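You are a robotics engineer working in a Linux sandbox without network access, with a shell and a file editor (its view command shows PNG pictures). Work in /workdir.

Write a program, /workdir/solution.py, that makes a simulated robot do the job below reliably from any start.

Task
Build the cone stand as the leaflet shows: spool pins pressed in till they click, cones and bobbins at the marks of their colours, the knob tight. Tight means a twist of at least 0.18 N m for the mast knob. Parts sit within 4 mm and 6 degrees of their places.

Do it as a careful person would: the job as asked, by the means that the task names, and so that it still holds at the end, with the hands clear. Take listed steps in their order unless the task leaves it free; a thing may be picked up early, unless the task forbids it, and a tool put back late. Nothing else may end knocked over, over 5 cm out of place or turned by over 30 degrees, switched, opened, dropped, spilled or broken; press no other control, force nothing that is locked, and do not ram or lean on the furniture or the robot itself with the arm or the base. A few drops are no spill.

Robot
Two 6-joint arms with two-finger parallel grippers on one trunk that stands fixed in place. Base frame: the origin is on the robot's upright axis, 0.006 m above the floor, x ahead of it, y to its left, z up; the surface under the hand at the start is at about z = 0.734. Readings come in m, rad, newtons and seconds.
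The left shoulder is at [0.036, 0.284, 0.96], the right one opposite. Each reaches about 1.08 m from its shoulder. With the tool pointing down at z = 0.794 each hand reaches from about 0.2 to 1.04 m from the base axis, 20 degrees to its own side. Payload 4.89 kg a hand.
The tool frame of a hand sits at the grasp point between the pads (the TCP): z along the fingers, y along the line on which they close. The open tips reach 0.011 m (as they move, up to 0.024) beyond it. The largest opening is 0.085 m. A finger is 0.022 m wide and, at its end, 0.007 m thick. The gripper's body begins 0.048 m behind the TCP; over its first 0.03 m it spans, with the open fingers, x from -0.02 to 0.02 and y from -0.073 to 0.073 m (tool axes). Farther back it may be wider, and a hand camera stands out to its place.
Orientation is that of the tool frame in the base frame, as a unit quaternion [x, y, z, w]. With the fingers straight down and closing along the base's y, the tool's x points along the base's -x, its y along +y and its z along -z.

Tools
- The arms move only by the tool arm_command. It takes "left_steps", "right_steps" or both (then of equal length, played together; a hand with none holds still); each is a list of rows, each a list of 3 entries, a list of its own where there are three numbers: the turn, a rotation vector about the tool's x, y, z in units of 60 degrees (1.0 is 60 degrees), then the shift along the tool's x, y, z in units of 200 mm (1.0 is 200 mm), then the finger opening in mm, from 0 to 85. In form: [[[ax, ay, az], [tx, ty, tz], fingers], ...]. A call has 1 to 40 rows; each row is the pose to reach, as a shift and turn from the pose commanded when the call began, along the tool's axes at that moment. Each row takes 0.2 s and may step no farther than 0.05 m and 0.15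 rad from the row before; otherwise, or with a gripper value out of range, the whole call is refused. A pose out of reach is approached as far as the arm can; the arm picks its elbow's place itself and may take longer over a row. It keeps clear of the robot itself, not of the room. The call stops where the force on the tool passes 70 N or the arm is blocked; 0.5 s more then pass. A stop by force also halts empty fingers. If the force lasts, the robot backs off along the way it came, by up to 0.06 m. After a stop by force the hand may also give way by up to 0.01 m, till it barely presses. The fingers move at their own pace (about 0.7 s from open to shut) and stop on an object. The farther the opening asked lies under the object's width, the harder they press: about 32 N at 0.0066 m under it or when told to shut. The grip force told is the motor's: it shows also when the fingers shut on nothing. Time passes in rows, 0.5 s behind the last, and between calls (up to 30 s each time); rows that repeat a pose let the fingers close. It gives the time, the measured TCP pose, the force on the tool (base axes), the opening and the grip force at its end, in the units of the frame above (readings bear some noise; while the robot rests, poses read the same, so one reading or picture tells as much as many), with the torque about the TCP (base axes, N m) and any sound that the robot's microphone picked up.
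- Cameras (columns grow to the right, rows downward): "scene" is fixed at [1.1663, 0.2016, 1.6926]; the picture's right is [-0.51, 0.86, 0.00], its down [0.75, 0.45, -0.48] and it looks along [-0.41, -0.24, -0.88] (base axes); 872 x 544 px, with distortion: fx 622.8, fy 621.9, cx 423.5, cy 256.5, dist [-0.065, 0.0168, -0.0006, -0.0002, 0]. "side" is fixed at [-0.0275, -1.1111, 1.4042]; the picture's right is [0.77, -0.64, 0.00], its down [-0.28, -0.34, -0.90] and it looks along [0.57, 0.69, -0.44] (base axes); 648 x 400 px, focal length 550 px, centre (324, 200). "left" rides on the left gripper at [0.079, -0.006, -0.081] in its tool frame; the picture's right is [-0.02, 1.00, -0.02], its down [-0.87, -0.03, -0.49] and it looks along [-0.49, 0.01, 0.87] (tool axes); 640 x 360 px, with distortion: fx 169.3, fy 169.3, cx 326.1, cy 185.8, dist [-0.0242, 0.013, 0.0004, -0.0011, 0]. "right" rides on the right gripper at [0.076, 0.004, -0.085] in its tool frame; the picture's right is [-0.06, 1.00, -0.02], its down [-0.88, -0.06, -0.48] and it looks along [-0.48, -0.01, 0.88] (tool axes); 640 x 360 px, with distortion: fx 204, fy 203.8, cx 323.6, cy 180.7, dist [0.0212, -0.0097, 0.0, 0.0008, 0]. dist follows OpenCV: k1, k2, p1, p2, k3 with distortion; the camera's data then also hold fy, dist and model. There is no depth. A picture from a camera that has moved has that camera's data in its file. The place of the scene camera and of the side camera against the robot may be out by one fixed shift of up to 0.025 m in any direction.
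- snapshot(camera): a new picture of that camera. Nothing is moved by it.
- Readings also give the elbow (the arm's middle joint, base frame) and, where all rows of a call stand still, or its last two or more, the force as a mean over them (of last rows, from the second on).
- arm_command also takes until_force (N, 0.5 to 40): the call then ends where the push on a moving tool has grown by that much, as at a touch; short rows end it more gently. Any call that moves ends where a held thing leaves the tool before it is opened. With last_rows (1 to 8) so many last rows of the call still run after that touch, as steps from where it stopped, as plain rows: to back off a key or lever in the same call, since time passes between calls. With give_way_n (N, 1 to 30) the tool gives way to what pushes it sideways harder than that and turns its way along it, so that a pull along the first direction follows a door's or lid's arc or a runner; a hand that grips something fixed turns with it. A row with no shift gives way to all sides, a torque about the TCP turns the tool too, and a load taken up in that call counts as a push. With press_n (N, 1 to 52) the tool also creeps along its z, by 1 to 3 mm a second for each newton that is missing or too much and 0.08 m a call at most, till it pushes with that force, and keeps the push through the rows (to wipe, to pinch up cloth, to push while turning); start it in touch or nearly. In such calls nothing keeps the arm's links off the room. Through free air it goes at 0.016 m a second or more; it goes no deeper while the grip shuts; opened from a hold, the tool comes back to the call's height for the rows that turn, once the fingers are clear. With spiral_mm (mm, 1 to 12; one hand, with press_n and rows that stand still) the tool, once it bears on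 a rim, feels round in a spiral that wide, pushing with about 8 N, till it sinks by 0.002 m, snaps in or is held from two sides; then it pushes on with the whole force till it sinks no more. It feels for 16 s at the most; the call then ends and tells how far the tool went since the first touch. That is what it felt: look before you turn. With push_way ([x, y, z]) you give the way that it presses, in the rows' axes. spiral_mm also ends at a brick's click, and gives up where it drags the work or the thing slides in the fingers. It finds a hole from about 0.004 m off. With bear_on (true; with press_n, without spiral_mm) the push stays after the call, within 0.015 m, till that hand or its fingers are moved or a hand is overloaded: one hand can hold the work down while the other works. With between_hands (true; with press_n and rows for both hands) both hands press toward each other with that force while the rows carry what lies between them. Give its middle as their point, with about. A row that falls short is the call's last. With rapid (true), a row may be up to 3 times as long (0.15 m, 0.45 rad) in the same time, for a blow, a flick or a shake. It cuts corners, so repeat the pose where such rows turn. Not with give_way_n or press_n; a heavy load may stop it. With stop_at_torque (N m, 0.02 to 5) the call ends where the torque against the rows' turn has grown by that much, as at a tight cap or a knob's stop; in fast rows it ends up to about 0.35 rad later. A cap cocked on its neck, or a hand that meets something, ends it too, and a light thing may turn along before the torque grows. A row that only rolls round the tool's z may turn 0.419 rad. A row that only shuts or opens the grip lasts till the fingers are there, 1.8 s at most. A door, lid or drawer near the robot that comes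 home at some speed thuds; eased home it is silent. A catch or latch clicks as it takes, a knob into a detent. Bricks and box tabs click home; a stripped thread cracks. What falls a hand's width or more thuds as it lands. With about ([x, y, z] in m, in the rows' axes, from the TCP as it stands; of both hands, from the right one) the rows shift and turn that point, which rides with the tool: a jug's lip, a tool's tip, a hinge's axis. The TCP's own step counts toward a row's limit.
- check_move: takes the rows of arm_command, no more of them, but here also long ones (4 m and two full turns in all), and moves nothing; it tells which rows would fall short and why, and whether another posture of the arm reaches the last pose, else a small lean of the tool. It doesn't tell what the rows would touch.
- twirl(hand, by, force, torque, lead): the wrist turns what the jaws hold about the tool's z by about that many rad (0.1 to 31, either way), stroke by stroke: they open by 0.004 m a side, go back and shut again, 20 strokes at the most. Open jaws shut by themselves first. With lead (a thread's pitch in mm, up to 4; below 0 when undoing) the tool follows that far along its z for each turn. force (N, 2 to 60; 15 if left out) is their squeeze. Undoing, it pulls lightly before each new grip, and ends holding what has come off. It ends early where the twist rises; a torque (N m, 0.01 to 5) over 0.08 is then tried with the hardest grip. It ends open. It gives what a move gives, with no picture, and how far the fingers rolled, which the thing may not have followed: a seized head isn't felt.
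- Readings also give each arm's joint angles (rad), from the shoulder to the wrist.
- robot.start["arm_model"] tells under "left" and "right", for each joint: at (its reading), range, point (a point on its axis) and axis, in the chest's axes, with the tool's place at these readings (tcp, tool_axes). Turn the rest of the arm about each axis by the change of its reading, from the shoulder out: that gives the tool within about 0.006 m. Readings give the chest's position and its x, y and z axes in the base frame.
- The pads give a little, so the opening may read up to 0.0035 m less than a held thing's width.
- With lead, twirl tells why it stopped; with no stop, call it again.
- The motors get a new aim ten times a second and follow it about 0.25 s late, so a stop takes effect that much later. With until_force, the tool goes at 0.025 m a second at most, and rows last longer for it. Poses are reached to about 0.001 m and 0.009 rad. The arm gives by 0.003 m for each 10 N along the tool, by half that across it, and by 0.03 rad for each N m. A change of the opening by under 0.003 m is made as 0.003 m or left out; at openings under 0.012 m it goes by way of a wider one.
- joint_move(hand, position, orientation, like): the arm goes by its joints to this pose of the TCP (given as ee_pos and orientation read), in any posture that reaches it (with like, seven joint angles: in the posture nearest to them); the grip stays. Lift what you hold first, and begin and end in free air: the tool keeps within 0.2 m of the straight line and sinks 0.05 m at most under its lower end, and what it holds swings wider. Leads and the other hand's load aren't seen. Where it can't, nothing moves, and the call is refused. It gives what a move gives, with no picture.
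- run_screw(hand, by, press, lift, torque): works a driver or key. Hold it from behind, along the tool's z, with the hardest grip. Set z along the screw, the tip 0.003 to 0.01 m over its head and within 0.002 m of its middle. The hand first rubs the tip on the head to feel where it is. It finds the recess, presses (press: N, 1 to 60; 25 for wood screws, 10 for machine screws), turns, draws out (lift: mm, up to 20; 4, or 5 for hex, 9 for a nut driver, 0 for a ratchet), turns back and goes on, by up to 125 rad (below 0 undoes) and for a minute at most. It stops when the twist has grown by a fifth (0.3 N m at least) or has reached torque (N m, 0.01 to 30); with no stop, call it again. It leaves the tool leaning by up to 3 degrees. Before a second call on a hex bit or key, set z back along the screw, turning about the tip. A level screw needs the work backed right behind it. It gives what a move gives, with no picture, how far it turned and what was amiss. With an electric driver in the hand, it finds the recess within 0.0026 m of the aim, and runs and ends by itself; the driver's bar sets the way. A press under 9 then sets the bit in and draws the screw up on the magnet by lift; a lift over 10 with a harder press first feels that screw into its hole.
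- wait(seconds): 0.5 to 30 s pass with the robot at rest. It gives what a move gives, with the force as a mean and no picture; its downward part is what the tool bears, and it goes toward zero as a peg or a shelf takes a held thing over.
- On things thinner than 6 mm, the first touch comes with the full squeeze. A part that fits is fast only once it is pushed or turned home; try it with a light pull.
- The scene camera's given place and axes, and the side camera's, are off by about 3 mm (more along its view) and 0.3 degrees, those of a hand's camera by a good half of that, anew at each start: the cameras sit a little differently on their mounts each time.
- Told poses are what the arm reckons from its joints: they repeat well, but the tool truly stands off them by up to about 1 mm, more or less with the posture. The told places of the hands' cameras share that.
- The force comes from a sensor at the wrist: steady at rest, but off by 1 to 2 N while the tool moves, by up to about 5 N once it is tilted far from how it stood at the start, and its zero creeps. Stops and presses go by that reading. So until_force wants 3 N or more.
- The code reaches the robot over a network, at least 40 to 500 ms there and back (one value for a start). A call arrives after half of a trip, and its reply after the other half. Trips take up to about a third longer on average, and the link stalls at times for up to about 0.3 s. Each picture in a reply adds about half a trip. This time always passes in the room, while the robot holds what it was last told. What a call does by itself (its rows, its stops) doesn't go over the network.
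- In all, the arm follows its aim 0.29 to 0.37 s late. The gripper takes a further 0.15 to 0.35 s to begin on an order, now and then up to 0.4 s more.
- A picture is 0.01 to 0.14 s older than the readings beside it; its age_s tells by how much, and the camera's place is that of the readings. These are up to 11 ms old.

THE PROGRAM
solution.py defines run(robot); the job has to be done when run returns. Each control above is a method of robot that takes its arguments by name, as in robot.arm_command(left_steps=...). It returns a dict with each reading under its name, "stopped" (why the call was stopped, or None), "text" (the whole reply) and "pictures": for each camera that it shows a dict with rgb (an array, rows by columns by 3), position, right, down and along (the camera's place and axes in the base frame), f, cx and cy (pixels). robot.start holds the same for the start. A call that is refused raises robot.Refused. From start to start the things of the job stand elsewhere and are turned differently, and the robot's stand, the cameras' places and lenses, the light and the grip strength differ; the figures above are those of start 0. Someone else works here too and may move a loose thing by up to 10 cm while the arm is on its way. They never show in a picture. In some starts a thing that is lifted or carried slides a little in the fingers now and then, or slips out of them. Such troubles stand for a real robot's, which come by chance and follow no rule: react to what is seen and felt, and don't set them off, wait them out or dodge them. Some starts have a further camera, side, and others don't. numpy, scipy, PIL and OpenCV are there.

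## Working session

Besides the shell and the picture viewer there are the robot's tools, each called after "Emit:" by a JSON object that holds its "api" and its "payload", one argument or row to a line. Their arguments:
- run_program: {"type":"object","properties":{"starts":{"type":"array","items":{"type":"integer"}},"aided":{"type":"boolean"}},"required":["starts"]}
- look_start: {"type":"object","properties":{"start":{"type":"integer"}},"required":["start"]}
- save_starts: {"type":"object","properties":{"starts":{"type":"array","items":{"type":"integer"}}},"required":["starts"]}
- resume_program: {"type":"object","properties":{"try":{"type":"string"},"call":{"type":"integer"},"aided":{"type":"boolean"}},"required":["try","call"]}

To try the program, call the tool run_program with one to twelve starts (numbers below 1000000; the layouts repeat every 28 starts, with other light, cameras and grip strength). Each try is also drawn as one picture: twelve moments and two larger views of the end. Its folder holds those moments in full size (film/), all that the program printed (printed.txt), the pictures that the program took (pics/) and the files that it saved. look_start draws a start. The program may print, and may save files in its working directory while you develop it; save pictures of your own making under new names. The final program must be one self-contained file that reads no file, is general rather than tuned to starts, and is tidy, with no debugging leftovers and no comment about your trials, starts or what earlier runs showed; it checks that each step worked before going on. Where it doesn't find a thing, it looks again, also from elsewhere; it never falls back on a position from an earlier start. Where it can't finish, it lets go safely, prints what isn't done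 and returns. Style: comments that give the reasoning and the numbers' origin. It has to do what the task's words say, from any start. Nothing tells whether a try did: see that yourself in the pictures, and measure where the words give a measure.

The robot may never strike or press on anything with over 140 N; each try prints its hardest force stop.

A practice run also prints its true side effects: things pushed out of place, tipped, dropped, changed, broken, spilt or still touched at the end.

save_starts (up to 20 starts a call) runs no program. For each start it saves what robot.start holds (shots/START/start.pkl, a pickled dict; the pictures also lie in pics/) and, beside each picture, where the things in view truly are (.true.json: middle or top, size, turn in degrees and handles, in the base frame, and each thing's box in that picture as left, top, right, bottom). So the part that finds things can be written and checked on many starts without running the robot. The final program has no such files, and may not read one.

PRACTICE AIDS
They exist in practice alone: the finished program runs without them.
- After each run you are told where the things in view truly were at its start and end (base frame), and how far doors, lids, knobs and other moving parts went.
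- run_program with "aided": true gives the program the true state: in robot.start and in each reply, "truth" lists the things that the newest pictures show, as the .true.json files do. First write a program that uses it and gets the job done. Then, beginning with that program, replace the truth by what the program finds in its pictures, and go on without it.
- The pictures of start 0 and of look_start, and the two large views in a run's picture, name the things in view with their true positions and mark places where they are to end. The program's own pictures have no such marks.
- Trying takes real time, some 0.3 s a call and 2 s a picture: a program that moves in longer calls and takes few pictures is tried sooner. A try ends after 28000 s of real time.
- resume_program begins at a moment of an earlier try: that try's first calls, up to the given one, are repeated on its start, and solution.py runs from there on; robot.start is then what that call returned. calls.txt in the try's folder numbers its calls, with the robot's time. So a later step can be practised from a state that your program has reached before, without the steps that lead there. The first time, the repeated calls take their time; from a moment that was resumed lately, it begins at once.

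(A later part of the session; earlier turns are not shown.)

```bash
cd /workdir && cat dev/src/c_vision.py dev/src/d_body.py
```

```text
# ---------------------------------------------------------------- pictures

# Hues in degrees, measured against the table's colour, which takes out each camera's cast.
HUES = {"red": 2, "orange": 24, "wood": 29, "yellow": 51, "green": 118, "teal": -172, "blue": -143,
        "purple": -84, "pink": -30}


class View:
    """One picture, with its camera's frame, its arm's side and tool frame, and the hand's solids."""

    def __init__(self, picture, camera, side=None, hand=(), tool=None):
        self.rgb = np.asarray(picture["rgb"], np.uint8)
        self.focal = np.array([picture["f"], picture.get("fy", picture["f"])])
        # The told centre counts from the picture's corner, OpenCV from the first pixel's middle.
        self.centre = np.array([picture["cx"], picture["cy"]]) - 0.5
        self.lens = np.array(picture.get("dist", np.zeros(5)), float)
        self.size = np.array(self.rgb.shape[1::-1])
        self.camera, self.side, self.hand, self.tool = camera, side, list(hand), tool

    @property
    def eye(self):
        return self.camera[:3, 3]

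    def without_hand(self):
        """The same view with nothing taken to be hidden by the fingers."""
        view = copy.copy(self)
        view.hand = []
        return view

    def project(self, points):
        local = (points - self.eye) @ self.camera[:3, :3]
        depth = np.maximum(local[..., 2], 1e-3)
        x, y = local[..., 0] / depth, local[..., 1] / depth
        k1, k2, p1, p2, k3 = self.lens
        # Beyond the picture's corners the lens polynomial would fold points back in.
        r2 = np.minimum(x * x + y * y, self.widest)
        x, y = np.clip(x, -9, 9), np.clip(y, -9, 9)
        swell = 1 + r2 * (k1 + r2 * (k2 + r2 * k3))
        return np.stack([x * swell + 2 * p1 * x * y + p2 * (r2 + 2 * x * x),
                         y * swell + 2 * p2 * x * y + p1 * (r2 + 2 * y * y)], -1) * self.focal + self.centre

    @cached_property
    def widest(self):
        """The squared slope of a ray up to which the lens model still spreads rays outward."""
        k1, k2, _, _, k3 = self.lens
        r2 = np.linspace(0, 9, 91)
        return r2[np.cumprod(1 + r2 * (3 * k1 + r2 * (5 * k2 + r2 * 7 * k3)) > 0.2).sum() - 1]

    def inside(self, pixels, border=4):
        return ((pixels > border) & (pixels < self.size - 1 - border)).all(-1)

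    def sees(self, points, blockers=()):
        seen = self.inside(self.project(points))
        seen[seen] = ~hidden(points[seen], self.eye, [*self.hand, *blockers], 1.0)
        return seen

    @cached_property
    def smooth(self):
        return cv2.GaussianBlur(self.rgb.astype(np.float32), (0, 0), 0.7)

    @cached_property
    def grain(self):
        """Each pixel's edge direction as (cos, sin) of twice its angle, fading to 0 in the noise.

        A faint edge counts as much as a strong one, so light and colour cast do not matter.
        """
        tone = np.sqrt(self.smooth + 4)
        dx, dy = cv2.Scharr(tone, -1, 1, 0) / 32, cv2.Scharr(tone, -1, 0, 1) / 32
        power = (dx * dx + dy * dy).sum(-1)
        field = np.dstack([(dx * dx - dy * dy).sum(-1), (2 * dx * dy).sum(-1)])
        # An edge's blurred flanks are held down against its crest.
        crest = cv2.dilate(power, np.ones((3, 3), np.uint8))
        return field / (0.7 * power + 0.3 * crest + 3 * np.median(power) + 1e-3)[..., None]

    def grain_in_space(self):
        """Per pixel the six terms of the quadratic form that rates a 3-D tangent against its edge."""
        pixels = np.dstack(np.meshgrid(*map(np.arange, self.size)))
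        rays = np.dstack([(pixels - self.centre) / self.focal, np.ones(pixels.shape[:2])])
        rays = unit(rays).astype(np.float32)
        angle = np.arctan2(self.grain[..., 1], self.grain[..., 0]) / 2
        across = unit(np.cross(rays, np.dstack([-np.sin(angle), np.cos(angle), 0 * angle])))
        axes = self.camera[:3, :3].T.astype(np.float32)
        form = squares(np.cross(rays, across) @ axes) - squares(across @ axes)
        return form * norm(self.grain, axis=-1, keepdims=True)

    @cached_property
    def tint(self):
        """Per pixel: how light it is against its surroundings (-1 to 1), and its colour as a 2-D vector."""
        light = np.log(self.smooth + 12)
        red, green, blue = np.moveaxis(light - np.median(light[::4, ::4][self.clear_of_hand[::4, ::4] > 0], 0), -1, 0)
        around = cv2.resize(ndimage.median_filter(light[4::8, 4::8].mean(-1), 9), tuple(self.size))
        return np.dstack([np.tanh(2 * (light.mean(-1) - around)), red - (green + blue) / 2, 0.866 * (green - blue)])

    @cached_property
    def clear_of_hand(self):
        mask = np.ones(self.rgb.shape[:2], np.float32)
        for solid in self.hand:
            ahead = solid.corners[(solid.corners - self.eye) @ self.camera[:3, 2] > 10]
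            if len(ahead) > 2:
                cv2.fillConvexPoly(mask, cv2.convexHull(self.project(ahead).astype(np.int32)), 0)
        return cv2.erode(mask, np.ones((9, 9), np.uint8))


def sample(image, pixels, how=cv2.INTER_LINEAR):
    """The image's values at a two-dimensional array of pixels; 0 outside."""
    return cv2.remap(image, pixels.astype(np.float32), None, how)


def painted(tint, colour):
    """How well tints show a colour, 0 to 1. Hues scatter by some 10 degrees; greys stay under a length of 0.12."""
    chroma = tint[..., 1] + 1j * tint[..., 2]
    miss = wrap(np.angle(chroma) - HUES.get(colour, 0) * DEG)
    return abs(chroma) ** 2 / (abs(chroma) ** 2 + 0.2 ** 2) * np.exp(-0.5 * (miss / (17 * DEG)) ** 2)


def likeness(shape, pose, colour, views, blockers=()):
    """How well the pictures show the shape's light, dark and coloured spots: 0 by chance, 1 at best.

    A shape without spots gets a value that neither passes nor fails it.
    """
    if not len(shape.spots):
        return 0.25
    points = apply(pose, shape.spots[:, :3])
    shown, counts = np.zeros((len(points), 2)), np.zeros(len(points))
    for view in views:
        seen = view.sees(points, blockers)
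        if len(shape.lines):
            seen &= ~hidden(shape.spots[:, :3], apply(inv(pose), view.eye), shape.solids, -0.3)
        if seen.any():
            tint = sample(view.tint, view.project(points[None, seen]))[0]
            shown[seen] += np.c_[tint[:, 0], painted(tint, colour)]
            counts += seen
    return (shown * shape.spots[:, 3:]).sum() / (counts @ abs(shape.spots[:, 3:]).sum(1) + 1e-9)


def squares(vectors):
    """Six terms whose dot product for two vectors is the square of theirs."""
    x, y, z = np.moveaxis(vectors, -1, 0)
    return np.stack([x * x, y * y, z * z, 2 ** 0.5 * x * y, 2 ** 0.5 * x * z, 2 ** 0.5 * y * z], -1)


class Trace:
    """A shape's visible edge points in one view, and how they move with the unknowns of a fit."""

    def __init__(self, shape, place, values, view, blockers):
        self.view, self.place, self.values = view, place, values
        pose = place(values, view)
        edges = shape.edges(apply(inv(pose), view.eye))
        self.edges = edges[view.sees(apply(pose, edges[:, :3]), blockers)]
        self.points = apply(pose, self.edges[:, :3])
        self.share = len(self.edges) / max(len(edges), 1)
        self.pixels = view.project(self.points)
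        tangents = unit(view.project(self.points + 0.1 * self.edges[:, 3:] @ pose[:3, :3].T) - self.pixels)
        self.normals = tangents[:, ::-1] * (1, -1)

    @cached_property
    def by_shift(self):
        """Pixels per mm of shift, as (point, 2, 3)."""
        return np.stack([self.view.project(self.points + 0.1 * axis) - self.pixels for axis in np.eye(3)], -1) / 0.1

    @cached_property
    def by_value(self):
        """Pixels per unit of each unknown, as (point, 2, unknown)."""
        shifts = [apply(self.place(self.values + 1e-4 * step, self.view), self.edges[:, :3]) - self.points
                  for step in np.eye(len(self.values))]
        return self.by_shift @ np.stack(shifts, -1) / 1e-4

    def agreement(self, trials=None):
        """For each trial set of values and each point: 1 on an edge of the right direction, 0 on none."""
        pixels = self.pixels[None]
        if trials is not None:
            pixels = pixels + np.tensordot(trials - self.values, self.by_value, (1, 2))
        x, y = self.normals.T
        grain = sample(self.view.grain, pixels)
        return grain[..., 0] * (x * x - y * y) + grain[..., 1] * 2 * x * y

    def misses(self, values, reach):
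        """How many pixels along its normal each point lies from the likeliest edge, and that edge's weight."""
        steps = np.arange(-reach - 1, reach + 1.1, 0.5)
        pixels = self.pixels + self.by_value @ (values - self.values)
        profile = sample(self.view.smooth, pixels[:, None] + steps[:, None] * self.normals[:, None], cv2.INTER_CUBIC)
        slope = norm(profile[:, 2:] - profile[:, :-2], axis=2)
        before, here, after, steps = slope[:, :-2], slope[:, 1:-1], slope[:, 2:], steps[2:-2]
        appeal = (here >= before) * (here > after) * np.sqrt(here) * np.exp(-(steps / reach) ** 2)
        best = np.arange(len(pixels)), appeal.argmax(1)
        vertex = (before[best] - after[best]) / np.minimum(before[best] - 2 * here[best] + after[best], -1e-6)
        # Slopes under about 3 grey levels a pixel are mostly grain.
        weight = (appeal[best] > 0) * here[best] ** 2 / (here[best] ** 2 + 9)
        return steps[best[1]] + np.clip(vertex, -1, 1) / 4, weight


Match = namedtuple("Match", "values score share")


def fit(shape, place, spread, views, blockers=(), roam=1.0, play=0.3, rounds=1):
    """Lays a shape's edges on the pictures' edges.

    place(values, view) is the shape's frame for the unknown values, which are expected within
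    spread of 0; roam times that range is combed first. Each view may be off by play mm.
    The match's score runs from 0 (chance) to 1; its share adds up how much of the shape each view shows.
    """
    spread = np.array(spread, float)
    values = np.zeros(len(spread))

    def trace_all():
        traces = [Trace(shape, place, values, view, blockers) for view in views
                  if view.inside(view.project(apply(place(values, view), shape.lines[:, :3]))).any()]
        return [trace for trace in traces if len(trace.edges) >= 8]

    traces = trace_all()
    if traces and roam:
        dice = np.random.default_rng(0)
        best = values[None]
        for width in (1.0, 0.4, 0.15):
            trials = best[dice.integers(len(best), size=250)] + dice.normal(size=(250, len(spread))) * spread * roam * width
            trials = np.vstack([best, trials])
            merit = np.hstack([trace.agreement(trials) for trace in traces]).mean(1)
            best = trials[np.argsort(0.004 * ((trials / spread) ** 2).sum(1) - merit)[:6]]
        values = best[0]
        traces = trace_all()
    for reaches in [(5, 4, 3)] * (rounds - 1) + [(3, 2.5, 2), (2, 1.5, 1.5)]:
        for reach in reaches:
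            system, pull = np.diag(spread ** -2), -values / spread ** 2
            for trace in traces:
                miss, weight = trace.misses(values, reach)
                weight = weight / (1 + (3 * miss / reach) ** 2)
                slopes = np.einsum("ni,nik->nk", trace.normals, np.dstack([trace.by_value, trace.by_shift]))
                full, drive = (slopes.T * weight) @ slopes, (slopes.T * weight) @ miss
                # The view's own shift is solved for and dropped (Schur complement).
                taken = full[:-3, -3:] @ inv(full[-3:, -3:] + np.eye(3) / play ** 2)
                system = system + full[:-3, :-3] - taken @ full[-3:, :-3]
                pull = pull + drive[:-3] - taken @ drive[-3:]
            values = values + np.linalg.solve(system, pull)
        traces = trace_all()
    if not traces:
        return Match(values, 0.0, 0.0)
    return Match(values, np.hstack([trace.agreement() for trace in traces]).mean(), sum(t.share for t in traces))


def nudged(pose, values):
    """A frame shifted along the base's axes and turned about them: values are x, y, z, yaw, roll, pitch."""
    x, y, z, yaw, roll, pitch = np.r_[values, np.zeros(6 - len(values))]
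    result = frame(turn=(roll, pitch, yaw)) @ pose
    result[:3, 3] = pose[:3, 3] + (x, y, z)
    return result


class Sweep:
    """Looks for shapes all over an area of the table, in many views at once.

    The views' edges are cast onto level planes and averaged there, so that only what truly lies at
    a plane's height stays sharp. A shape's edges are then correlated with the planes that they lie in.
    """

    CELL = 2.0
    LAYER = 4.0

    def __init__(self, views):
        self.sources = []
        for view in views:
            terms = np.dstack([view.grain_in_space(), view.tint, view.clear_of_hand]) * view.clear_of_hand[..., None]
            self.sources.append((view, [(500 * part).astype(np.int16) for part in np.split(terms, (3, 6), 2)]))

    def plane(self, grid, z, colour, coarse):
        """A level plane's six edge terms, its tone and how well it shows the colour."""
        points = np.dstack([grid, np.full(grid.shape[:2], z)])
        total = 0
        for view, images in self.sources:
            pixels = cv2.resize(view.project(points).astype(np.float32), None, fx=2, fy=2)
            total = total + cv2.merge([sample(image, pixels, cv2.INTER_NEAREST) for image in images])
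        total = cv2.resize(total, None, fx=1 / coarse, fy=1 / coarse).astype(np.float32) / 500
        mean = total[..., :9] / (total[..., 9:] + 0.5)
        mean[..., 7] = painted(mean[..., 6:], colour)
        return np.moveaxis(mean[..., :8], -1, 0)

    def candidates(self, area, shape, colour, rest, yaws, count):
        """The likeliest frames in an area (low and high corner) for a shape that lies as the frame rest does."""
        counts = [fft.next_fast_len(int(span / self.CELL / 2) + 1) for span in area[1] - area[0]]
        # Projecting every second cell is enough; the pixels in between are interpolated.
        grid = area[0] + self.CELL * (2 * np.dstack(np.meshgrid(*map(np.arange, counts), indexing="ij")) + 0.5)
        lines = shape.edges(apply(inv(rest), rest[:3, 3] + (-50, -50, 1000)))
        points = apply(rest, np.vstack([lines[:, :3], shape.spots[:, :3]]))
        turns = np.array([frame(turn=yaw * UP)[:3, :3].T for yaw in yaws])
        terms = np.zeros((len(yaws), len(points), 8))
        terms[:, :len(lines), :6] = squares(lines[:, 3:] @ rest[:3, :3].T @ turns) / max(len(lines), 1)
        terms[:, len(lines):, 6:] = 0.5 * shape.spots[:, 3:] / (abs(shape.spots[:, 3:]).sum() + 1e-9)
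        coarse = 1 if len(yaws) <= 12 else 2
        cell, size = self.CELL * coarse, tuple(2 * np.array(counts) // coarse)
        cells = np.round(-(points @ turns)[..., :2] / cell).astype(int) % size
        layers = np.round(points[:, 2] / self.LAYER)
        spectra = [0] * len(yaws)
        for layer in np.unique(layers):
            rows = layers == layer
            plane = self.plane(grid, points[rows, 2].mean(), colour, coarse)
            for term in np.flatnonzero(abs(terms[:, rows]).max((0, 1)) > 1e-4):
                seen = fft.rfft2(plane[term])
                for index in range(len(yaws)):
                    kernel = np.zeros(size, np.float32)
                    np.add.at(kernel, tuple(cells[index, rows].T), terms[index, rows, term])
                    spectra[index] = spectra[index] + fft.rfft2(kernel) * seen
        merits = np.array([fft.irfft2(spectra.pop(0), size) for _ in yaws])
        best = merits.max(0)
        peaks = np.argwhere(best == ndimage.maximum_filter(best, 5))
        peaks = peaks[np.argsort(-best[tuple(peaks.T)])[:count]]
        first = area[0] + (cell - self.CELL) / 2
        return [frame((*(first + cell * np.array([i, j])), 0), yaws[merits[:, i, j].argmax()] * UP) @ rest
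                for i, j in peaks]


# ---------------------------------------------------------------- the robot's body
# A hand's pose is the row (x, y, z, yaw, lean). The fingers always close along a level line.
# At yaw 0 and lean 0 they point down, with the camera on the robot's side; a lean tips them
# about the closing line towards the yaw's direction.

def tool_axes(poses):
    yaw, lean = poses[..., 3], poses[..., 4, None]
    ahead = np.stack([np.cos(yaw), np.sin(yaw), 0 * yaw], -1)
    return np.stack([-np.cos(lean) * ahead - np.sin(lean) * UP, np.cross(UP, ahead),
                     np.sin(lean) * ahead - np.cos(lean) * UP], -1)


def tool_frame(pose):
    result = frame(pose[:3])
    result[:3, :3] = tool_axes(pose)
    return result


def tool_pose(frames, pivot=(0, 0, 0)):
    """The nearest poses to tool frames that leave the pivot, a point of the tool, where it is."""
    yaw = np.arctan2(-frames[..., 0, 1], frames[..., 1, 1])
    lean = np.arctan2(frames[..., 0, 2] * np.cos(yaw) + frames[..., 1, 2] * np.sin(yaw), -frames[..., 2, 2])
    poses = np.concatenate([frames[..., :3, 3], np.stack([yaw, lean], -1)], -1)
    poses[..., :3] += (frames[..., :3, :3] - tool_axes(poses)) @ np.array(pivot, float)
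    return poses


def shifted(pose, by):
    return pose + np.r_[by, 0, 0]


def raised(pose, by):
    return shifted(pose, by * UP)


def carried(poses, points):
    """Points of the tool in the base frame, as (pose, point, 3)."""
    return points @ np.swapaxes(tool_axes(poses), 1, 2) + poses[:, None, :3]


def tip_length(opening):
    """How far the tips reach beyond the TCP: 11 mm when open, 24 mm when shut, on 57 mm links."""
    return 24.3 - 57.15 + np.sqrt(57.15 ** 2 - (opening / 2 - 5.2) ** 2)


def finger_solids(opening, tip=None):
    """The two pads, the two linkages and the palm, as outlined in the scene camera's pictures."""
    y, tip, shut = opening / 2, tip or tip_length(opening), 1 - opening / 85

    def prism(half_x, side, outline):
        return Solid([(x, side * across, z) for across, z in outline for x in (-half_x, half_x)])

    pad = [(y, tip), (y + 7.5, tip), (y + 14, tip - 20), (y + 14, tip - 38), (y, tip - 38)]
    links = [(y + 1, tip - 38), (y + 14, tip - 38), (y + 32, tip - 46), (68 - 7 * shut, 27 * shut - 92),
             (30, -90), (6, -78), (y + 1, tip - 46)]
    palm = [oblong(20, 18, -63), oblong(20, 42, -80), circle(38, -95, count=12), circle(38, -142, count=12)]
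    return [prism(11, 1, pad), prism(11, -1, pad), prism(19.5, 1, links), prism(19.5, -1, links), Solid(np.vstack(palm))]


def pad_edges(opening):
    """What the hand's camera shows of the pads: 22 x 37.5 mm, 1.2 mm of dark rubber on a light plate."""
    pads, tip = Shape(spacing=1), tip_length(opening)
    for side in (-1, 1):
        face, seam, back = side * (opening / 2 + np.array([0, 1.25, 6.45]))
        pads.line((-11, face, tip - 30), (-11, face, tip - 6)).line((-6, face, tip), (6, face, tip))
        pads.line((11, seam, tip - 36), (11, seam, tip - 6)).line((11, back, tip - 36), (11, back, tip - 14))
        pads.line((11, seam, tip - 37.5), (11, back, tip - 37.5))
    return pads


def skin(solids, spacing):
    """Points all over the solids' surfaces, about that far apart."""
    points = []
    for solid in solids:
        for triangle in solid.corners[ConvexHull(solid.corners).simplices]:
            count = int(2 * norm(np.ptp(triangle, axis=0)) / spacing) + 1
            i, j = np.triu_indices(count + 1)
            points.append(np.c_[i, j - i, count - j] @ triangle / count)
    points = np.vstack(points)
    points = points[np.unique(np.round(points / spacing), axis=0, return_index=True)[1]]
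    return np.vstack([points] + [solid.corners for solid in solids])


class Limb:
    """An arm's measures, from the start's arm model: what it reaches and what room it takes."""

    # The links' housings lie within this distance of the lines between the joints.
    GIRTH = 52

    def __init__(self, start, side):
        model = start["arm_model"][side]
        joints, axes = 1000 * np.array(model["point"]), np.array(model["axis"])
        self.side = side
        self.shoulder = 1000 * np.array(start["chest position"]) + joints[0]
        self.upper = norm(np.cross(joints[3] - joints[1], axes[1]))
        self.fore = norm(joints[4] - joints[3])
        self.offset = (joints[5] - joints[0]) @ axes[1]
        self.wrist = abs((joints[6] - joints[5]) @ axes[5])
        self.tool = (1000 * np.array(model["tcp"]) - joints[5]) @ axes[6]
        self.roll_limit = model["range"][6][1]
        self.mount = inv(told_tool(start, side)) @ told_camera(start["pictures"][side])
        housing = apply(self.mount, np.vstack([oblong(15, 15, 0), oblong(15, 15, -26)]))
        bracket = np.vstack([housing[4:], oblong(5, 15, -115, (35, 0)), oblong(5, 15, -142, (35, 0))])
        plug = np.vstack([oblong(14, 20, z, (-44, 0)) for z in (-130, -85)])
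        self.fittings = skin([Solid(housing), Solid(bracket), Solid(plug)], 9)

    @lru_cache(maxsize=None)
    def hand_points(self, opening, shut_to):
        """Points on the pads, as long as they get while shutting, and points on the rest of the hand."""
        solids = finger_solids(opening, tip_length(shut_to))
        return skin(solids[:2], 5), np.vstack([skin(solids[2:], 9), self.fittings])

    def posture(self, poses):
        """For each pose: the reach to spare in mm, the last joint's angle, and the joints from the hand up."""
        axes = tool_axes(poses)
        hand = poses[:, :3] - self.tool * axes[..., 2]
        out = hand - self.shoulder
        swing = np.arctan2(out[:, 1], out[:, 0]) - np.arcsin(np.clip(self.offset / norm(out[:, :2], axis=1), -1, 1))
        across = np.c_[-np.sin(swing), np.cos(swing), 0 * swing]
        ahead = unit(np.cross(axes[..., 2], across))
        wrist = hand - self.wrist * ahead
        span = wrist - self.offset * across - self.shoulder
        length = norm(span, axis=1, keepdims=True)
        along = (length ** 2 + self.upper ** 2 - self.fore ** 2) / (2 * length)
        rise = np.sqrt(np.maximum(self.upper ** 2 - along ** 2, 0))
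        elbow = self.shoulder + (along * span + rise * np.cross(span, across)) / length
        roll = np.arctan2((ahead * axes[..., 1]).sum(1), -(ahead * axes[..., 0]).sum(1))
        joints = [hand + 90 * axes[..., 2], hand, wrist, self.shoulder + span, elbow]
        return self.upper + self.fore - length[:, 0], roll, joints

    def reaches(self, poses, spare=10, roll_spare=0.06):
        left, roll, _ = self.posture(poses)
        return (left > spare) & (abs(roll) < self.roll_limit - roll_spare)

    def bones(self, poses):
        """Points along the wrist's and the forearm's middle lines, which run on 20 mm past each joint."""
        joints = self.posture(poses)[2]
        return np.concatenate([np.linspace(start - 20 * unit(end - start), end + 20 * unit(end - start), count, axis=1)
                               for start, end, count in zip(joints, joints[1:], (5, 5, 6, 12))], 1)

    def unwound(self, poses):
        """The same poses with the yaw on the turn that the last joint can take."""
        out = poses[..., :3] - self.tool * tool_axes(poses)[..., 2] - self.shoulder
        swing = np.arctan2(out[..., 1], out[..., 0]) - self.offset / norm(out[..., :2], axis=-1)
        poses = poses.copy()
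        poses[..., 3] = swing + wrap(poses[..., 3] - swing)
        return poses

    def drawn_in(self, poses):
        """The same poses, pulled towards the shoulder where they are out of reach."""
        poses = poses.copy()
        for _ in range(4):
            short = np.maximum(7 - self.posture(poses)[0], 0)
            poses[:, :2] += short[:, None] * unit(self.shoulder[:2] - poses[:, :2])
        return poses


def told_tool(reply, side):
    return frame(1000 * np.array(reply[side + "_ee_pos"]), Rotation.from_quat(reply[side + "_orientation"]).as_rotvec())


def told_camera(picture):
    axes = np.array([picture["right"], picture["down"], picture["along"]]).T
    return frame(1000 * np.array(picture["position"]), Rotation.from_matrix(axes).as_rotvec())


def straight(start, end, stride=40.0):
    """Poses from start (left out) to end, within a row's limits of 50 mm and 0.15 rad."""
    count = int(max(norm(end[:3] - start[:3]) / stride, norm(end[3:] - start[3:]) / 0.13)) + 1
    return np.linspace(start, end, count + 1)[1:]


class Arm(Limb):
    """Moves one arm and takes its camera's pictures."""

    def __init__(self, robot, side):
        super().__init__(robot.start, side)
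        self.robot, self.reading = robot, robot.start
        self.opening = 85
        self.held = None
        # Where the pads and the camera truly are against their told frames; see Scene.calibrate.
        self.pad_error, self.camera_error = np.eye(4), np.eye(4)
        # At rest the hand is in front of its own shoulder, short of the table and of the other arm's way.
        self.rest = np.r_[self.shoulder + (360, 0, 80), 0, 0]

    @property
    def frame(self):
        return told_tool(self.reading, self.side) @ self.pad_error

    @property
    def pose(self):
        return self.unwound(tool_pose(self.frame))

    @property
    def width(self):
        return 1000 * self.reading[self.side + "_gripper_width"]

    @property
    def force(self):
        return np.array(self.reading[self.side + "_force"])

    @property
    def torque(self):
        return np.array(self.reading[self.side + "_torque"])

    def command(self, steps, **options):
        """Plays frames given in the tool's present one. True if the call ended early."""
        steps = [self.pad_error @ step @ inv(self.pad_error) for step in steps]
        rows = [[(Rotation.from_matrix(step[:3, :3]).as_rotvec() / (60 * DEG)).tolist(),
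                 (step[:3, 3] / 200).tolist(), float(self.opening)] for step in steps]
        try:
            self.reading = self.robot.arm_command(**{self.side + "_steps": rows}, **options)
        except self.robot.Refused as refusal:
            raise Setback(f"a move was refused: {refusal}") from refusal
        stopped = self.reading["stopped"] or ""
        if self.held and ("left the tool" in stopped or self.width < 3):
            part, self.held = self.held, None
            part.attach(None)
            part.lost = True
            raise Setback(f"the {part} slipped out of the fingers")
        if stopped and not options:
            raise Setback(f"the {self.side} arm was stopped: {stopped}")
        return bool(stopped)

    def move(self, poses, **options):
        """Goes through poses, one a row, reckoned from the measured pose so that errors don't add up."""
        # 22 rows keep a call's whole turn under half a revolution.
        for first in range(0, len(poses), 22):
            if self.command([inv(self.frame) @ tool_frame(pose) for pose in poses[first:first + 22]], **options):
                return True
        return False

    def go(self, pose, stride=25.0):
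        self.move([*straight(self.pose, pose, stride), pose])

    def settle(self, pose, point):
        """Goes to a pose and corrects until a point of the tool is within 0.25 mm of its aim, sideways."""
        for _ in range(4):
            self.go(pose)
            if norm((apply(self.frame, point) - apply(tool_frame(pose), point))[:2]) < 0.25:
                break

    def feel(self, shift, force):
        """Shifts the tool slowly, without a turn. True if it met that much more force on the way."""
        step = np.array(shift, float) @ self.frame[:3, :3]
        shares = np.linspace(0, 1, min(int(norm(step) / 3), 38) + 2)[1:]
        return self.command([frame(share * step) for share in shares], until_force=force)

    def slide(self, shift):
        """Shifts the tool without a turn."""
        step = np.array(shift, float) @ self.frame[:3, :3]
        self.command([frame(share * step) for share in np.linspace(0, 1, int(norm(step) / 15) + 2)[1:]])

    def fingers(self, opening):
        if opening != self.opening:
            self.opening = opening
            self.command([np.eye(4)] * 2)

    def look(self):
        picture = self.robot.snapshot(camera=self.side)["pictures"][self.side]
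        hand = [solid.moved(self.frame) for solid in finger_solids(self.width)]
        return View(picture, told_camera(picture) @ self.camera_error, self.side, hand, self.frame)
```

```bash
cd /workdir && cat dev/src/e_scene.py dev/src/f_plan.py
```

```text
# ---------------------------------------------------------------- what is where

# What there is to find, large and plain things first, as they hide and resemble the small ones.
INVENTORY = [("foot", None), ("leaflet", None), ("rack", "wood"), ("mast", None), *[("pin", None)] * 4,
             *[("cone", colour) for colour in ("red", "yellow", "green", "blue")], ("bar", None),
             ("cradle", "wood"), *[("holder", None)] * 4, ("knob", "orange"), ("bobbin", "pink"),
             ("bobbin", "purple"), ("carton", "teal")]
# The turn after which a thing looks the same again; things not listed are round.
PERIODS = {"foot": 360, "rack": 360, "leaflet": 360, "bar": 180, "cradle": 180, "mast": 180}
# How things may rest, as (height, pitch in degrees): the bar on its cradle, the mast on the rack's plate.
RESTS = {"bar": [(0, 0), (7, 3), (14, 0), (14, 6)], "mast": [(4.5, 0)]}
# All of the table that the arms can get at, and a strip behind it for what they might bump into.
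WORK_AREA = np.array([(450.0, -800.0), (1200.0, 760.0)])
BACKDROP = np.array([(0.0, 0.0), (180.0, 0.0)])
# A sighting's merit is over 0.55 where a thing truly is, and about 0.3 after a fit to mere clutter.
FOUND, GONE = 0.46, 0.33

Sighting = namedtuple("Sighting", "merit share frame")


class Thing:
    """A thing and where it is believed to be: on the table, or relative to a parent thing or arm."""

    def __init__(self, kind, colour, shape):
        self.kind, self.colour, self.shape = kind, colour, shape
        self.parent, self.local = None, None
        self.lost, self.alarms = True, 0

    def __str__(self):
        return f"{self.colour} {self.kind}" if self.kind in ("cone", "bobbin") else self.kind

    @property
    def frame(self):
        return self.parent.frame @ self.local if self.parent else self.local

    @frame.setter
    def frame(self, pose):
        self.local = inv(self.parent.frame) @ pose if self.parent else pose

    def attach(self, parent, pose=None):
        pose = self.frame if pose is None else pose
        self.parent = parent
        self.frame = pose

    @property
    def middle(self):
        return apply(self.frame, self.shape.height / 2 * UP)

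    @property
    def solids(self):
        return [solid.moved(self.frame) for solid in self.shape.solids]


def freedom(thing, span):
    """How far a thing that is believed to be within span mm may be off in x, y, z, yaw, roll and pitch."""
    yaw = span / max(thing.shape.radius, 20) if thing.kind in PERIODS else 1e-4
    # The bar may lie on its cradle with one end or both.
    lift, slope = (span, span / 100) if thing.kind == "bar" else (0.1, 1e-4)
    return span, span, lift, yaw, slope, slope


class Scene:
    """The things on the table, kept up to date from the pictures."""

    def __init__(self):
        self.table = self.scale = self.foot = None
        self.things = []
        # How many mm the views may disagree by, until the cameras are calibrated.
        self.play = 1.5

    def all(self, kind):
        return [thing for thing in self.things if thing.kind == kind]

    def known(self, but=()):
        return [thing for thing in self.things if not thing.lost and thing not in but]

    def blockers(self, thing):
        return [solid for other in self.known([thing]) if other.kind != "carton" for solid in other.solids]

    def sight(self, thing, views, span, pose=None, shape=None):
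        """Fits a thing to the views within span (mm, or all six freedoms) of a pose, by default its own."""
        pose, shape = thing.frame if pose is None else pose, shape or thing.shape
        blockers = self.blockers(thing)
        if not len(shape.lines):
            return Sighting(likeness(shape, pose, thing.colour, views, blockers), len(views), pose)
        spread = freedom(thing, span) if np.isscalar(span) else span
        match = fit(shape, lambda values, _: nudged(pose, values), spread, views, blockers,
                    play=self.play if len(views) > 1 else 0.05)
        refined = nudged(pose, match.values)
        alike = likeness(shape, refined, thing.colour, views, blockers)
        # The spots add a little to the edges' score, but without any likeness the edges count for nothing.
        return Sighting((match.score + 0.4 * min(alike, 0.5)) * np.clip(alike / 0.12, 0, 1), match.share, refined)

    def discover(self, views):
        """Finds the foot, from it the table's height and the kit's scale, and then all the rest."""
        sweep, nominal, found = Sweep(views), foot_shape(1), []
        # The task gives the table at 734 mm, give or take 10, and sizes that differ by some percent.
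        for scale, z in itertools.product((0.96, 1.04), (732, 744)):
            for pose in sweep.candidates(WORK_AREA, foot_shape(scale), None, frame(z * UP), np.arange(90) * 4 * DEG, 3):
                match = fit(nominal, lambda values, _: nudged(pose, values[:4]) @ zoom(scale + values[4]),
                            (3, 3, 5, 0.03, 0.025), views, play=self.play)
                found.append((match.score * min(match.share / 2, 1), nudged(pose, match.values[:4]), scale + match.values[4]))
        score, pose, self.scale = max(found, key=lambda entry: entry[0])
        if score < GONE:
            raise Setback("the foot is not to be seen")
        self.table = pose[2, 3]
        self.things = [Thing(kind, colour, shapes_of(kind, self.scale)[0]) for kind, colour in INVENTORY]
        self.foot = self.things[0]
        self.foot.frame, self.foot.lost = pose, False
        self.find_lost(views, sweep, everywhere=True)

    def find_lost(self, views, sweep, everywhere):
        """Gives each lost thing the best place in these views that no known thing takes up."""
        guesses = {}
        for thing in [thing for thing in self.things if thing.lost]:
            area = self.area_for(thing, everywhere)
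            sort = thing.kind, thing.colour, area.tobytes()
            if sort not in guesses:
                guesses[sort] = self.guesses(thing, views, sweep, area)
            for shape, pose, parent in guesses[sort]:
                # A place that a thing found meanwhile has taken is hidden by that thing.
                if self.sight(thing, views, 0.1, pose, shape).share > 0.6:
                    thing.shape, thing.lost = shape, False
                    thing.attach(parent, pose)
                    break

    def area_for(self, thing, everywhere):
        rack, = self.all("rack")
        if thing.local is None and thing.kind == "mast" and not rack.lost:
            return apply(rack.frame, self.scale * np.array(RACK_MAST))[:2] + np.array([[-70.0], [70.0]])
        if thing.local is None or everywhere:
            return WORK_AREA + BACKDROP * (thing.kind in ("leaflet", "carton"))
        # A co-worker moves things by up to 100 mm.
        return thing.middle[:2] + (130 + thing.shape.radius) * np.array([[-1], [1]])

    def guesses(self, thing, views, sweep, area):
        """Places (shape, frame, parent) at which the views show such a thing, the best first."""
        rack, = self.all("rack")
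        blockers, rated = self.blockers(thing), []
        if thing.kind == "pin":
            # Bright steel hardly shows from afar, so at first the rack's holes are taken to be filled.
            for slot in [] if rack.lost else RACK_PINS:
                pose = rack.frame @ frame(self.scale * np.array(slot))
                if thing.local is None or self.sight(thing, views, 0.7, pose).merit > GONE:
                    rated.append((1, thing.shape, pose, rack))
        for shape, (lift, pitch) in itertools.product(shapes_of(thing.kind, self.scale), RESTS.get(thing.kind, [(0, 0)])):
            # The leaflet faces the robot. A step of yaw moves a thing's far end by 7 mm.
            half = 45 if thing.kind == "leaflet" else 180 if pitch else PERIODS.get(thing.kind, 1) / 2
            yaws = np.arange(-half * DEG, half * DEG, min(7 / shape.radius, 0.3))
            rest = frame((self.table + lift) * UP, (0, pitch * DEG, 0))
            for pose in sweep.candidates(area, shape, thing.colour, rest, yaws, 12):
                if likeness(shape, pose, thing.colour, views, blockers) > 0.06:
                    seen = self.sight(thing, views, 3, pose, shape)
                    if seen.merit > FOUND and seen.share > 1:
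                        rated.append((seen.merit + 0.03 * min(seen.share, 4), shape, seen.frame, None))
        return [entry[1:] for entry in sorted(rated, key=lambda entry: -entry[0])]

    def calibrate(self, arms, views):
        """Finds how each camera truly sits, from the foot seen all round and from the pads in the pictures.

        The told places are off by some 2 mm, more than the fits of the kit allow.
        """
        def place(values, view):
            own = values[5:].reshape(2, 9)[[arm.side for arm in arms].index(view.side)]
            error = view.camera @ inv(frame(own[:3], own[3:6])) @ inv(view.camera)
            return error @ frame(own[6:]) @ nudged(self.foot.frame, values[:4]) @ zoom(self.scale + values[4])

        # The foot's pose and scale; then for each arm the camera's shift and turn and the arm's own error.
        spread = (3, 3, 3, 0.01, 0.01) + (1.7, 1.7, 2.2, 0.003, 0.003, 0.003, 0.4, 0.4, 0.4) * 2
        values = fit(foot_shape(1), place, spread, views, self.blockers(self.foot), roam=0.4, rounds=4).values
        self.foot.frame = nudged(self.foot.frame, values[:4])
        for arm, own in zip(arms, values[5:].reshape(2, 9)):
            arm.camera_error = frame(own[:3], own[3:6])
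            its_views = [view for view in views if view.side == arm.side]
            for view in its_views:
                view.camera = view.camera @ arm.camera_error
            pads = fit(pad_edges(arm.width), lambda shift, view: view.tool @ frame(shift), (1.5, 1.5, 1.5),
                       [view.without_hand() for view in its_views], play=0.1)
            arm.pad_error = frame(pads.values)
        scale, self.scale, self.table, self.play = self.scale, self.scale + values[4], self.table + values[2], 0.4
        for thing in self.things:
            thing.shape = shapes_of(thing.kind, self.scale)[shapes_of(thing.kind, scale).index(thing.shape)]
        for thing in self.known([self.foot]):
            if thing.parent:
                thing.local[:3, 3] *= self.scale / scale
            else:
                thing.frame = self.sight(thing, views, 2, frame(values[2] * UP) @ thing.frame).frame

    def refresh(self, view):
        """Follows the loose things in a picture. Those that should be in plain view, and aren't, are lost."""
        missed = []
        for thing in self.known():
            if thing.parent or thing.kind == "carton" or norm(thing.middle - view.eye) > 420:
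                continue
            seen = self.sight(thing, [view], 1)
            if seen.share > 0.25 and seen.merit < FOUND + 0.12:
                seen = max(seen, self.sight(thing, [view], 4), key=lambda sighting: sighting.merit)
            if seen.merit > FOUND and seen.share > (0.25 if thing.kind in ("foot", "rack") else 0.6):
                thing.frame = seen.frame
            elif seen.merit < GONE and seen.share > 0.6:
                missed.append(thing)
        return missed

    def colours_of_marks(self, views, places, radius, colours):
        """Which of the colours each of the foot's marks bears."""
        shapes = [Shape(self.scale).mark(circle(radius, PLATE_TOP, at), paint=1) for at in places]
        table = [[likeness(shape, self.foot.frame, colour, views, self.blockers(self.foot)) for colour in colours]
                 for shape in shapes]
        return [colours[index] for index in linear_sum_assignment(np.array(table), maximize=True)[1]]


# ---------------------------------------------------------------- grips and paths

BLOCKED = 100.0


class Relief:
    """Height maps of all that stands on the table, widened by several margins.

    Hands come and go straight up and down, so whatever is above the map is clear all the way.
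    """

    CELL = 2
    LOW, SIZE = np.array([100, -1100]), (700, 1100)

    def __init__(self, scene, meant=()):
        """The things that are meant to be close to the hand count only with the tightest margin."""
        self.table = scene.table
        standing = [thing for thing in scene.things if thing.local is not None and not isinstance(thing.parent, Arm)]
        others = self.tops([thing for thing in standing if thing not in meant])
        every = np.maximum(others, self.tops([thing for thing in standing if thing in meant]))
        self.maps = [self.widened(every, 4), self.widened(others, 10), self.widened(others, 20)]
        coarse = every.reshape(self.SIZE[0] // 5, 5, -1, 5).max((1, 3))
        self.arm_maps = [self.domed(coarse, Limb.GIRTH + margin) for margin in (8, 30)]

    def tops(self, things):
        heights = np.full(self.SIZE, self.table, np.float32)
        for solid in [solid for thing in things for solid in thing.solids]:
            low, high = (np.clip(self.cells(extreme), 0, self.SIZE)
                         for extreme in (solid.corners.min(0), solid.corners.max(0) + self.CELL))
            window = np.s_[low[0]:high[0], low[1]:high[1]]
            places = self.LOW + self.CELL * np.moveaxis(np.mgrid[window], 0, -1)
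            slope = solid.planes[:, 2] + 1e-9
            crossing = -(places @ solid.planes[:, :2].T + solid.planes[:, 3]) / slope
            top, bottom = crossing[..., slope > 0].min(-1), crossing[..., slope < 0].max(-1)
            heights[window] = np.maximum(heights[window], np.where(top >= bottom, top, 0))
        return heights

    def widened(self, heights, margin):
        size = 2 * margin // self.CELL + 1
        return cv2.dilate(heights, cv2.getStructuringElement(cv2.MORPH_ELLIPSE, (size, size)))

    def domed(self, heights, radius):
        """How low the middle of a ball may come."""
        steps = 5 * self.CELL * np.arange(-9, 10)
        room = radius ** 2 - steps[:, None] ** 2 - steps ** 2
        return ndimage.grey_dilation(heights, footprint=room > 0, structure=np.sqrt(np.maximum(room, 0)))

    def cells(self, points):
        return ((points[..., :2] - self.LOW) / self.CELL + 0.5).astype(int)

    def room(self, points, maps):
        """For each map and each row of points, by how much the lowest point clears the map."""
        i, j = np.moveaxis(self.cells(points) // (self.SIZE[0] // len(maps[0])), -1, 0)
        index = np.ravel_multi_index((i, j), maps[0].shape, mode="clip")
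        return np.array([(points[..., 2] - heights.ravel()[index]).min(-1) for heights in maps]).T

    def arm_cost(self, arm, poses):
        return (self.room(arm.bones(poses), self.arm_maps) < 0) @ (BLOCKED, 0.6)

    def grip_cost(self, arm, poses, grip):
        """The pads may come within a millimetre of what is under them; the rest of the hand wants more room."""
        pads, rest = (self.room(carried(poses, points), self.maps) for points in arm.hand_points(grip.opening, round(grip.width)))
        return ((pads < (0.8, -8, -16)) | (rest < (3, 9, 18))) @ (BLOCKED, 1.2, 0.3) + self.arm_cost(arm, poses)

    def travel_cost(self, arm, poses):
        opening = round(arm.width if arm.held else arm.opening)
        load = [apply(arm.held.local, arm.held.shape.surface)] if arm.held else []
        points = carried(poses, np.vstack([*arm.hand_points(opening, opening), *load]))
        # A co-worker may have put a cone in the way, so it is worth a little to stay above their height.
        low = points[..., 2].min(1) < self.table + 125
        return (self.room(points, self.maps) < (3, 10, 20)) @ (BLOCKED, 4, 1) + self.arm_cost(arm, poses) + 0.1 * low


def route(relief, arm, goal):
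    """The poses that take a hand up, across and down to a goal, at the lowest height that is well clear."""
    start, options = arm.pose, []
    for height in np.arange(max(start[2], goal[2]), max(start[2], goal[2], 1150) + 1, 30):
        corners = [start, raised(start, height - start[2]), raised(goal, height - goal[2]), goal]
        legs = [arm.drawn_in(straight(a, b, 30 if index != 1 else 12)) for index, (a, b) in enumerate(zip(corners, corners[1:]))]
        costs = [relief.travel_cost(arm, leg) for leg in legs]
        # Straight above its ends the way is as clear as they are.
        for cost, leg, end in zip(costs[::2], legs[::2], (start, goal)):
            cost[norm(leg[:, :2] - end[:2], axis=1) < 1] = 0
        options.append((np.concatenate(costs).sum() + height / 300, corners))
        if np.concatenate(costs).sum() == 0:
            break
    cost, corners = min(options, key=lambda option: option[0])
    if cost > BLOCKED:
        raise Setback(f"there is no clear way for the {arm.side} hand")
    poses = []
    for a, b in zip(corners, corners[1:]):
        if abs(b - a).max() > 0.01:
            # The arm follows 0.3 s late; a pause at each corner keeps it from cutting across.
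            poses += [*straight(a, b, 34), b]
    return arm.drawn_in(np.array(poses or [goal]))


Grip = namedtuple("Grip", "frame width opening cost")
# For each kind: the heights of the pads' lowest corner on the part, the best first; the largest
# lean in degrees; and where along or round the part the pads may sit, as (shift, turn in degrees).
GRIP_CHOICES = {
    "bobbin": ((2,), 36, [(0, 0)]),
    "knob": ((2,), 36, [(0, 0)]),
    "pin": ((45, 35, 54), 60, [(0, 0)]),
    "holder": ((13, 8, 19), 48, [(0, 0)]),
    "cone": ((62, 70, 52), 48, [(0, 0)]),
    "mast": ((125, 105, 140), 60, [(0, 0), (0, 90)]),
    "bar": ((2, 4.5), 42, [(shift, 0) for shift in (0, -30, 30, -58, 58, -80, 80, -100, 100)]),
}
# The part's axis crosses the pads this far behind their tips.
PAD_DEPTH = 10


@lru_cache(maxsize=None)
def grips_of(kind, scale):
    """The ways to hold a part, each with the tool's frame in the part's."""
    heights, largest, sites = GRIP_CHOICES[kind]
    surface, grips = shapes_of(kind, scale)[0].surface, []
    for (rank, height), lean, (shift, turn) in itertools.product(enumerate(heights), range(-largest, largest + 1, 6), sites):
        z = height * scale + 11 * abs(np.sin(lean * DEG)) + PAD_DEPTH * np.cos(lean * DEG)
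        tips = tool_frame(np.array([shift * scale, 0, z, turn * DEG, lean * DEG])) @ frame(PAD_DEPTH * UP)
        x, y, z = apply(inv(tips), surface).T
        width = 2 * abs(y[(abs(x) < 11) & (z < 0) & (z > -37)]).max()
        # Upright and central grips are the surest. A lean that lowers the camera also spoils its view.
        cost = 3 * (lean / largest) ** 2 + max(lean, 0) / 100 + 0.15 * rank + abs(shift) / 40
        grips.append(Grip(tips @ frame(-tip_length(width) * UP), width, 2 * round(width / 2) + 14, cost))
    return grips


def stations(relief, arm, kind, grips, place, rise):
    """For each grip, the cost and the hand's pose of the best way to hold a part at a place and rise above it."""
    spins = np.array([frame(turn=spin * DEG * UP) for spin in range(0, 360, PERIODS.get(kind, 15))])
    costs, best = np.full(len(grips), 2 * BLOCKED), np.zeros((len(grips), 5))
    for index, grip in enumerate(grips):
        frames = place @ spins @ grip.frame
        poses = arm.unwound(tool_pose(frames[abs(frames[:, 2, 1]) < 0.2], (tip_length(grip.width) - PAD_DEPTH) * UP))
        poses = poses[arm.reaches(poses) & arm.reaches(raised(poses, rise))]
        if len(poses):
            spare, roll, _ = arm.posture(raised(poses, rise))
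            cost = relief.grip_cost(arm, poses, grip) + np.maximum(30 - spare, 0) / 40 + 0.05 * abs(roll)
            costs[index], best[index] = cost.min(), poses[cost.argmin()]
    return costs, best


def vantage(relief, arm, target, yaw, lean, distance):
    """A clear pose within reach from which the camera looks at a target past the finger tips."""
    pose = np.r_[target, yaw, lean]
    sight = np.array([-np.sin(16 * DEG), 0, np.cos(16 * DEG)])
    pose[:3] -= tool_axes(pose) @ (arm.mount[:3, 3] + distance * sight)
    poses = arm.drawn_in(np.array([raised(pose, rise) for rise in range(0, 240, 20)]))
    poses = arm.unwound(poses)
    return poses[np.argmin(np.floor(relief.travel_cost(arm, poses)) + 2 * BLOCKED * ~arm.reaches(poses, 0))]
```

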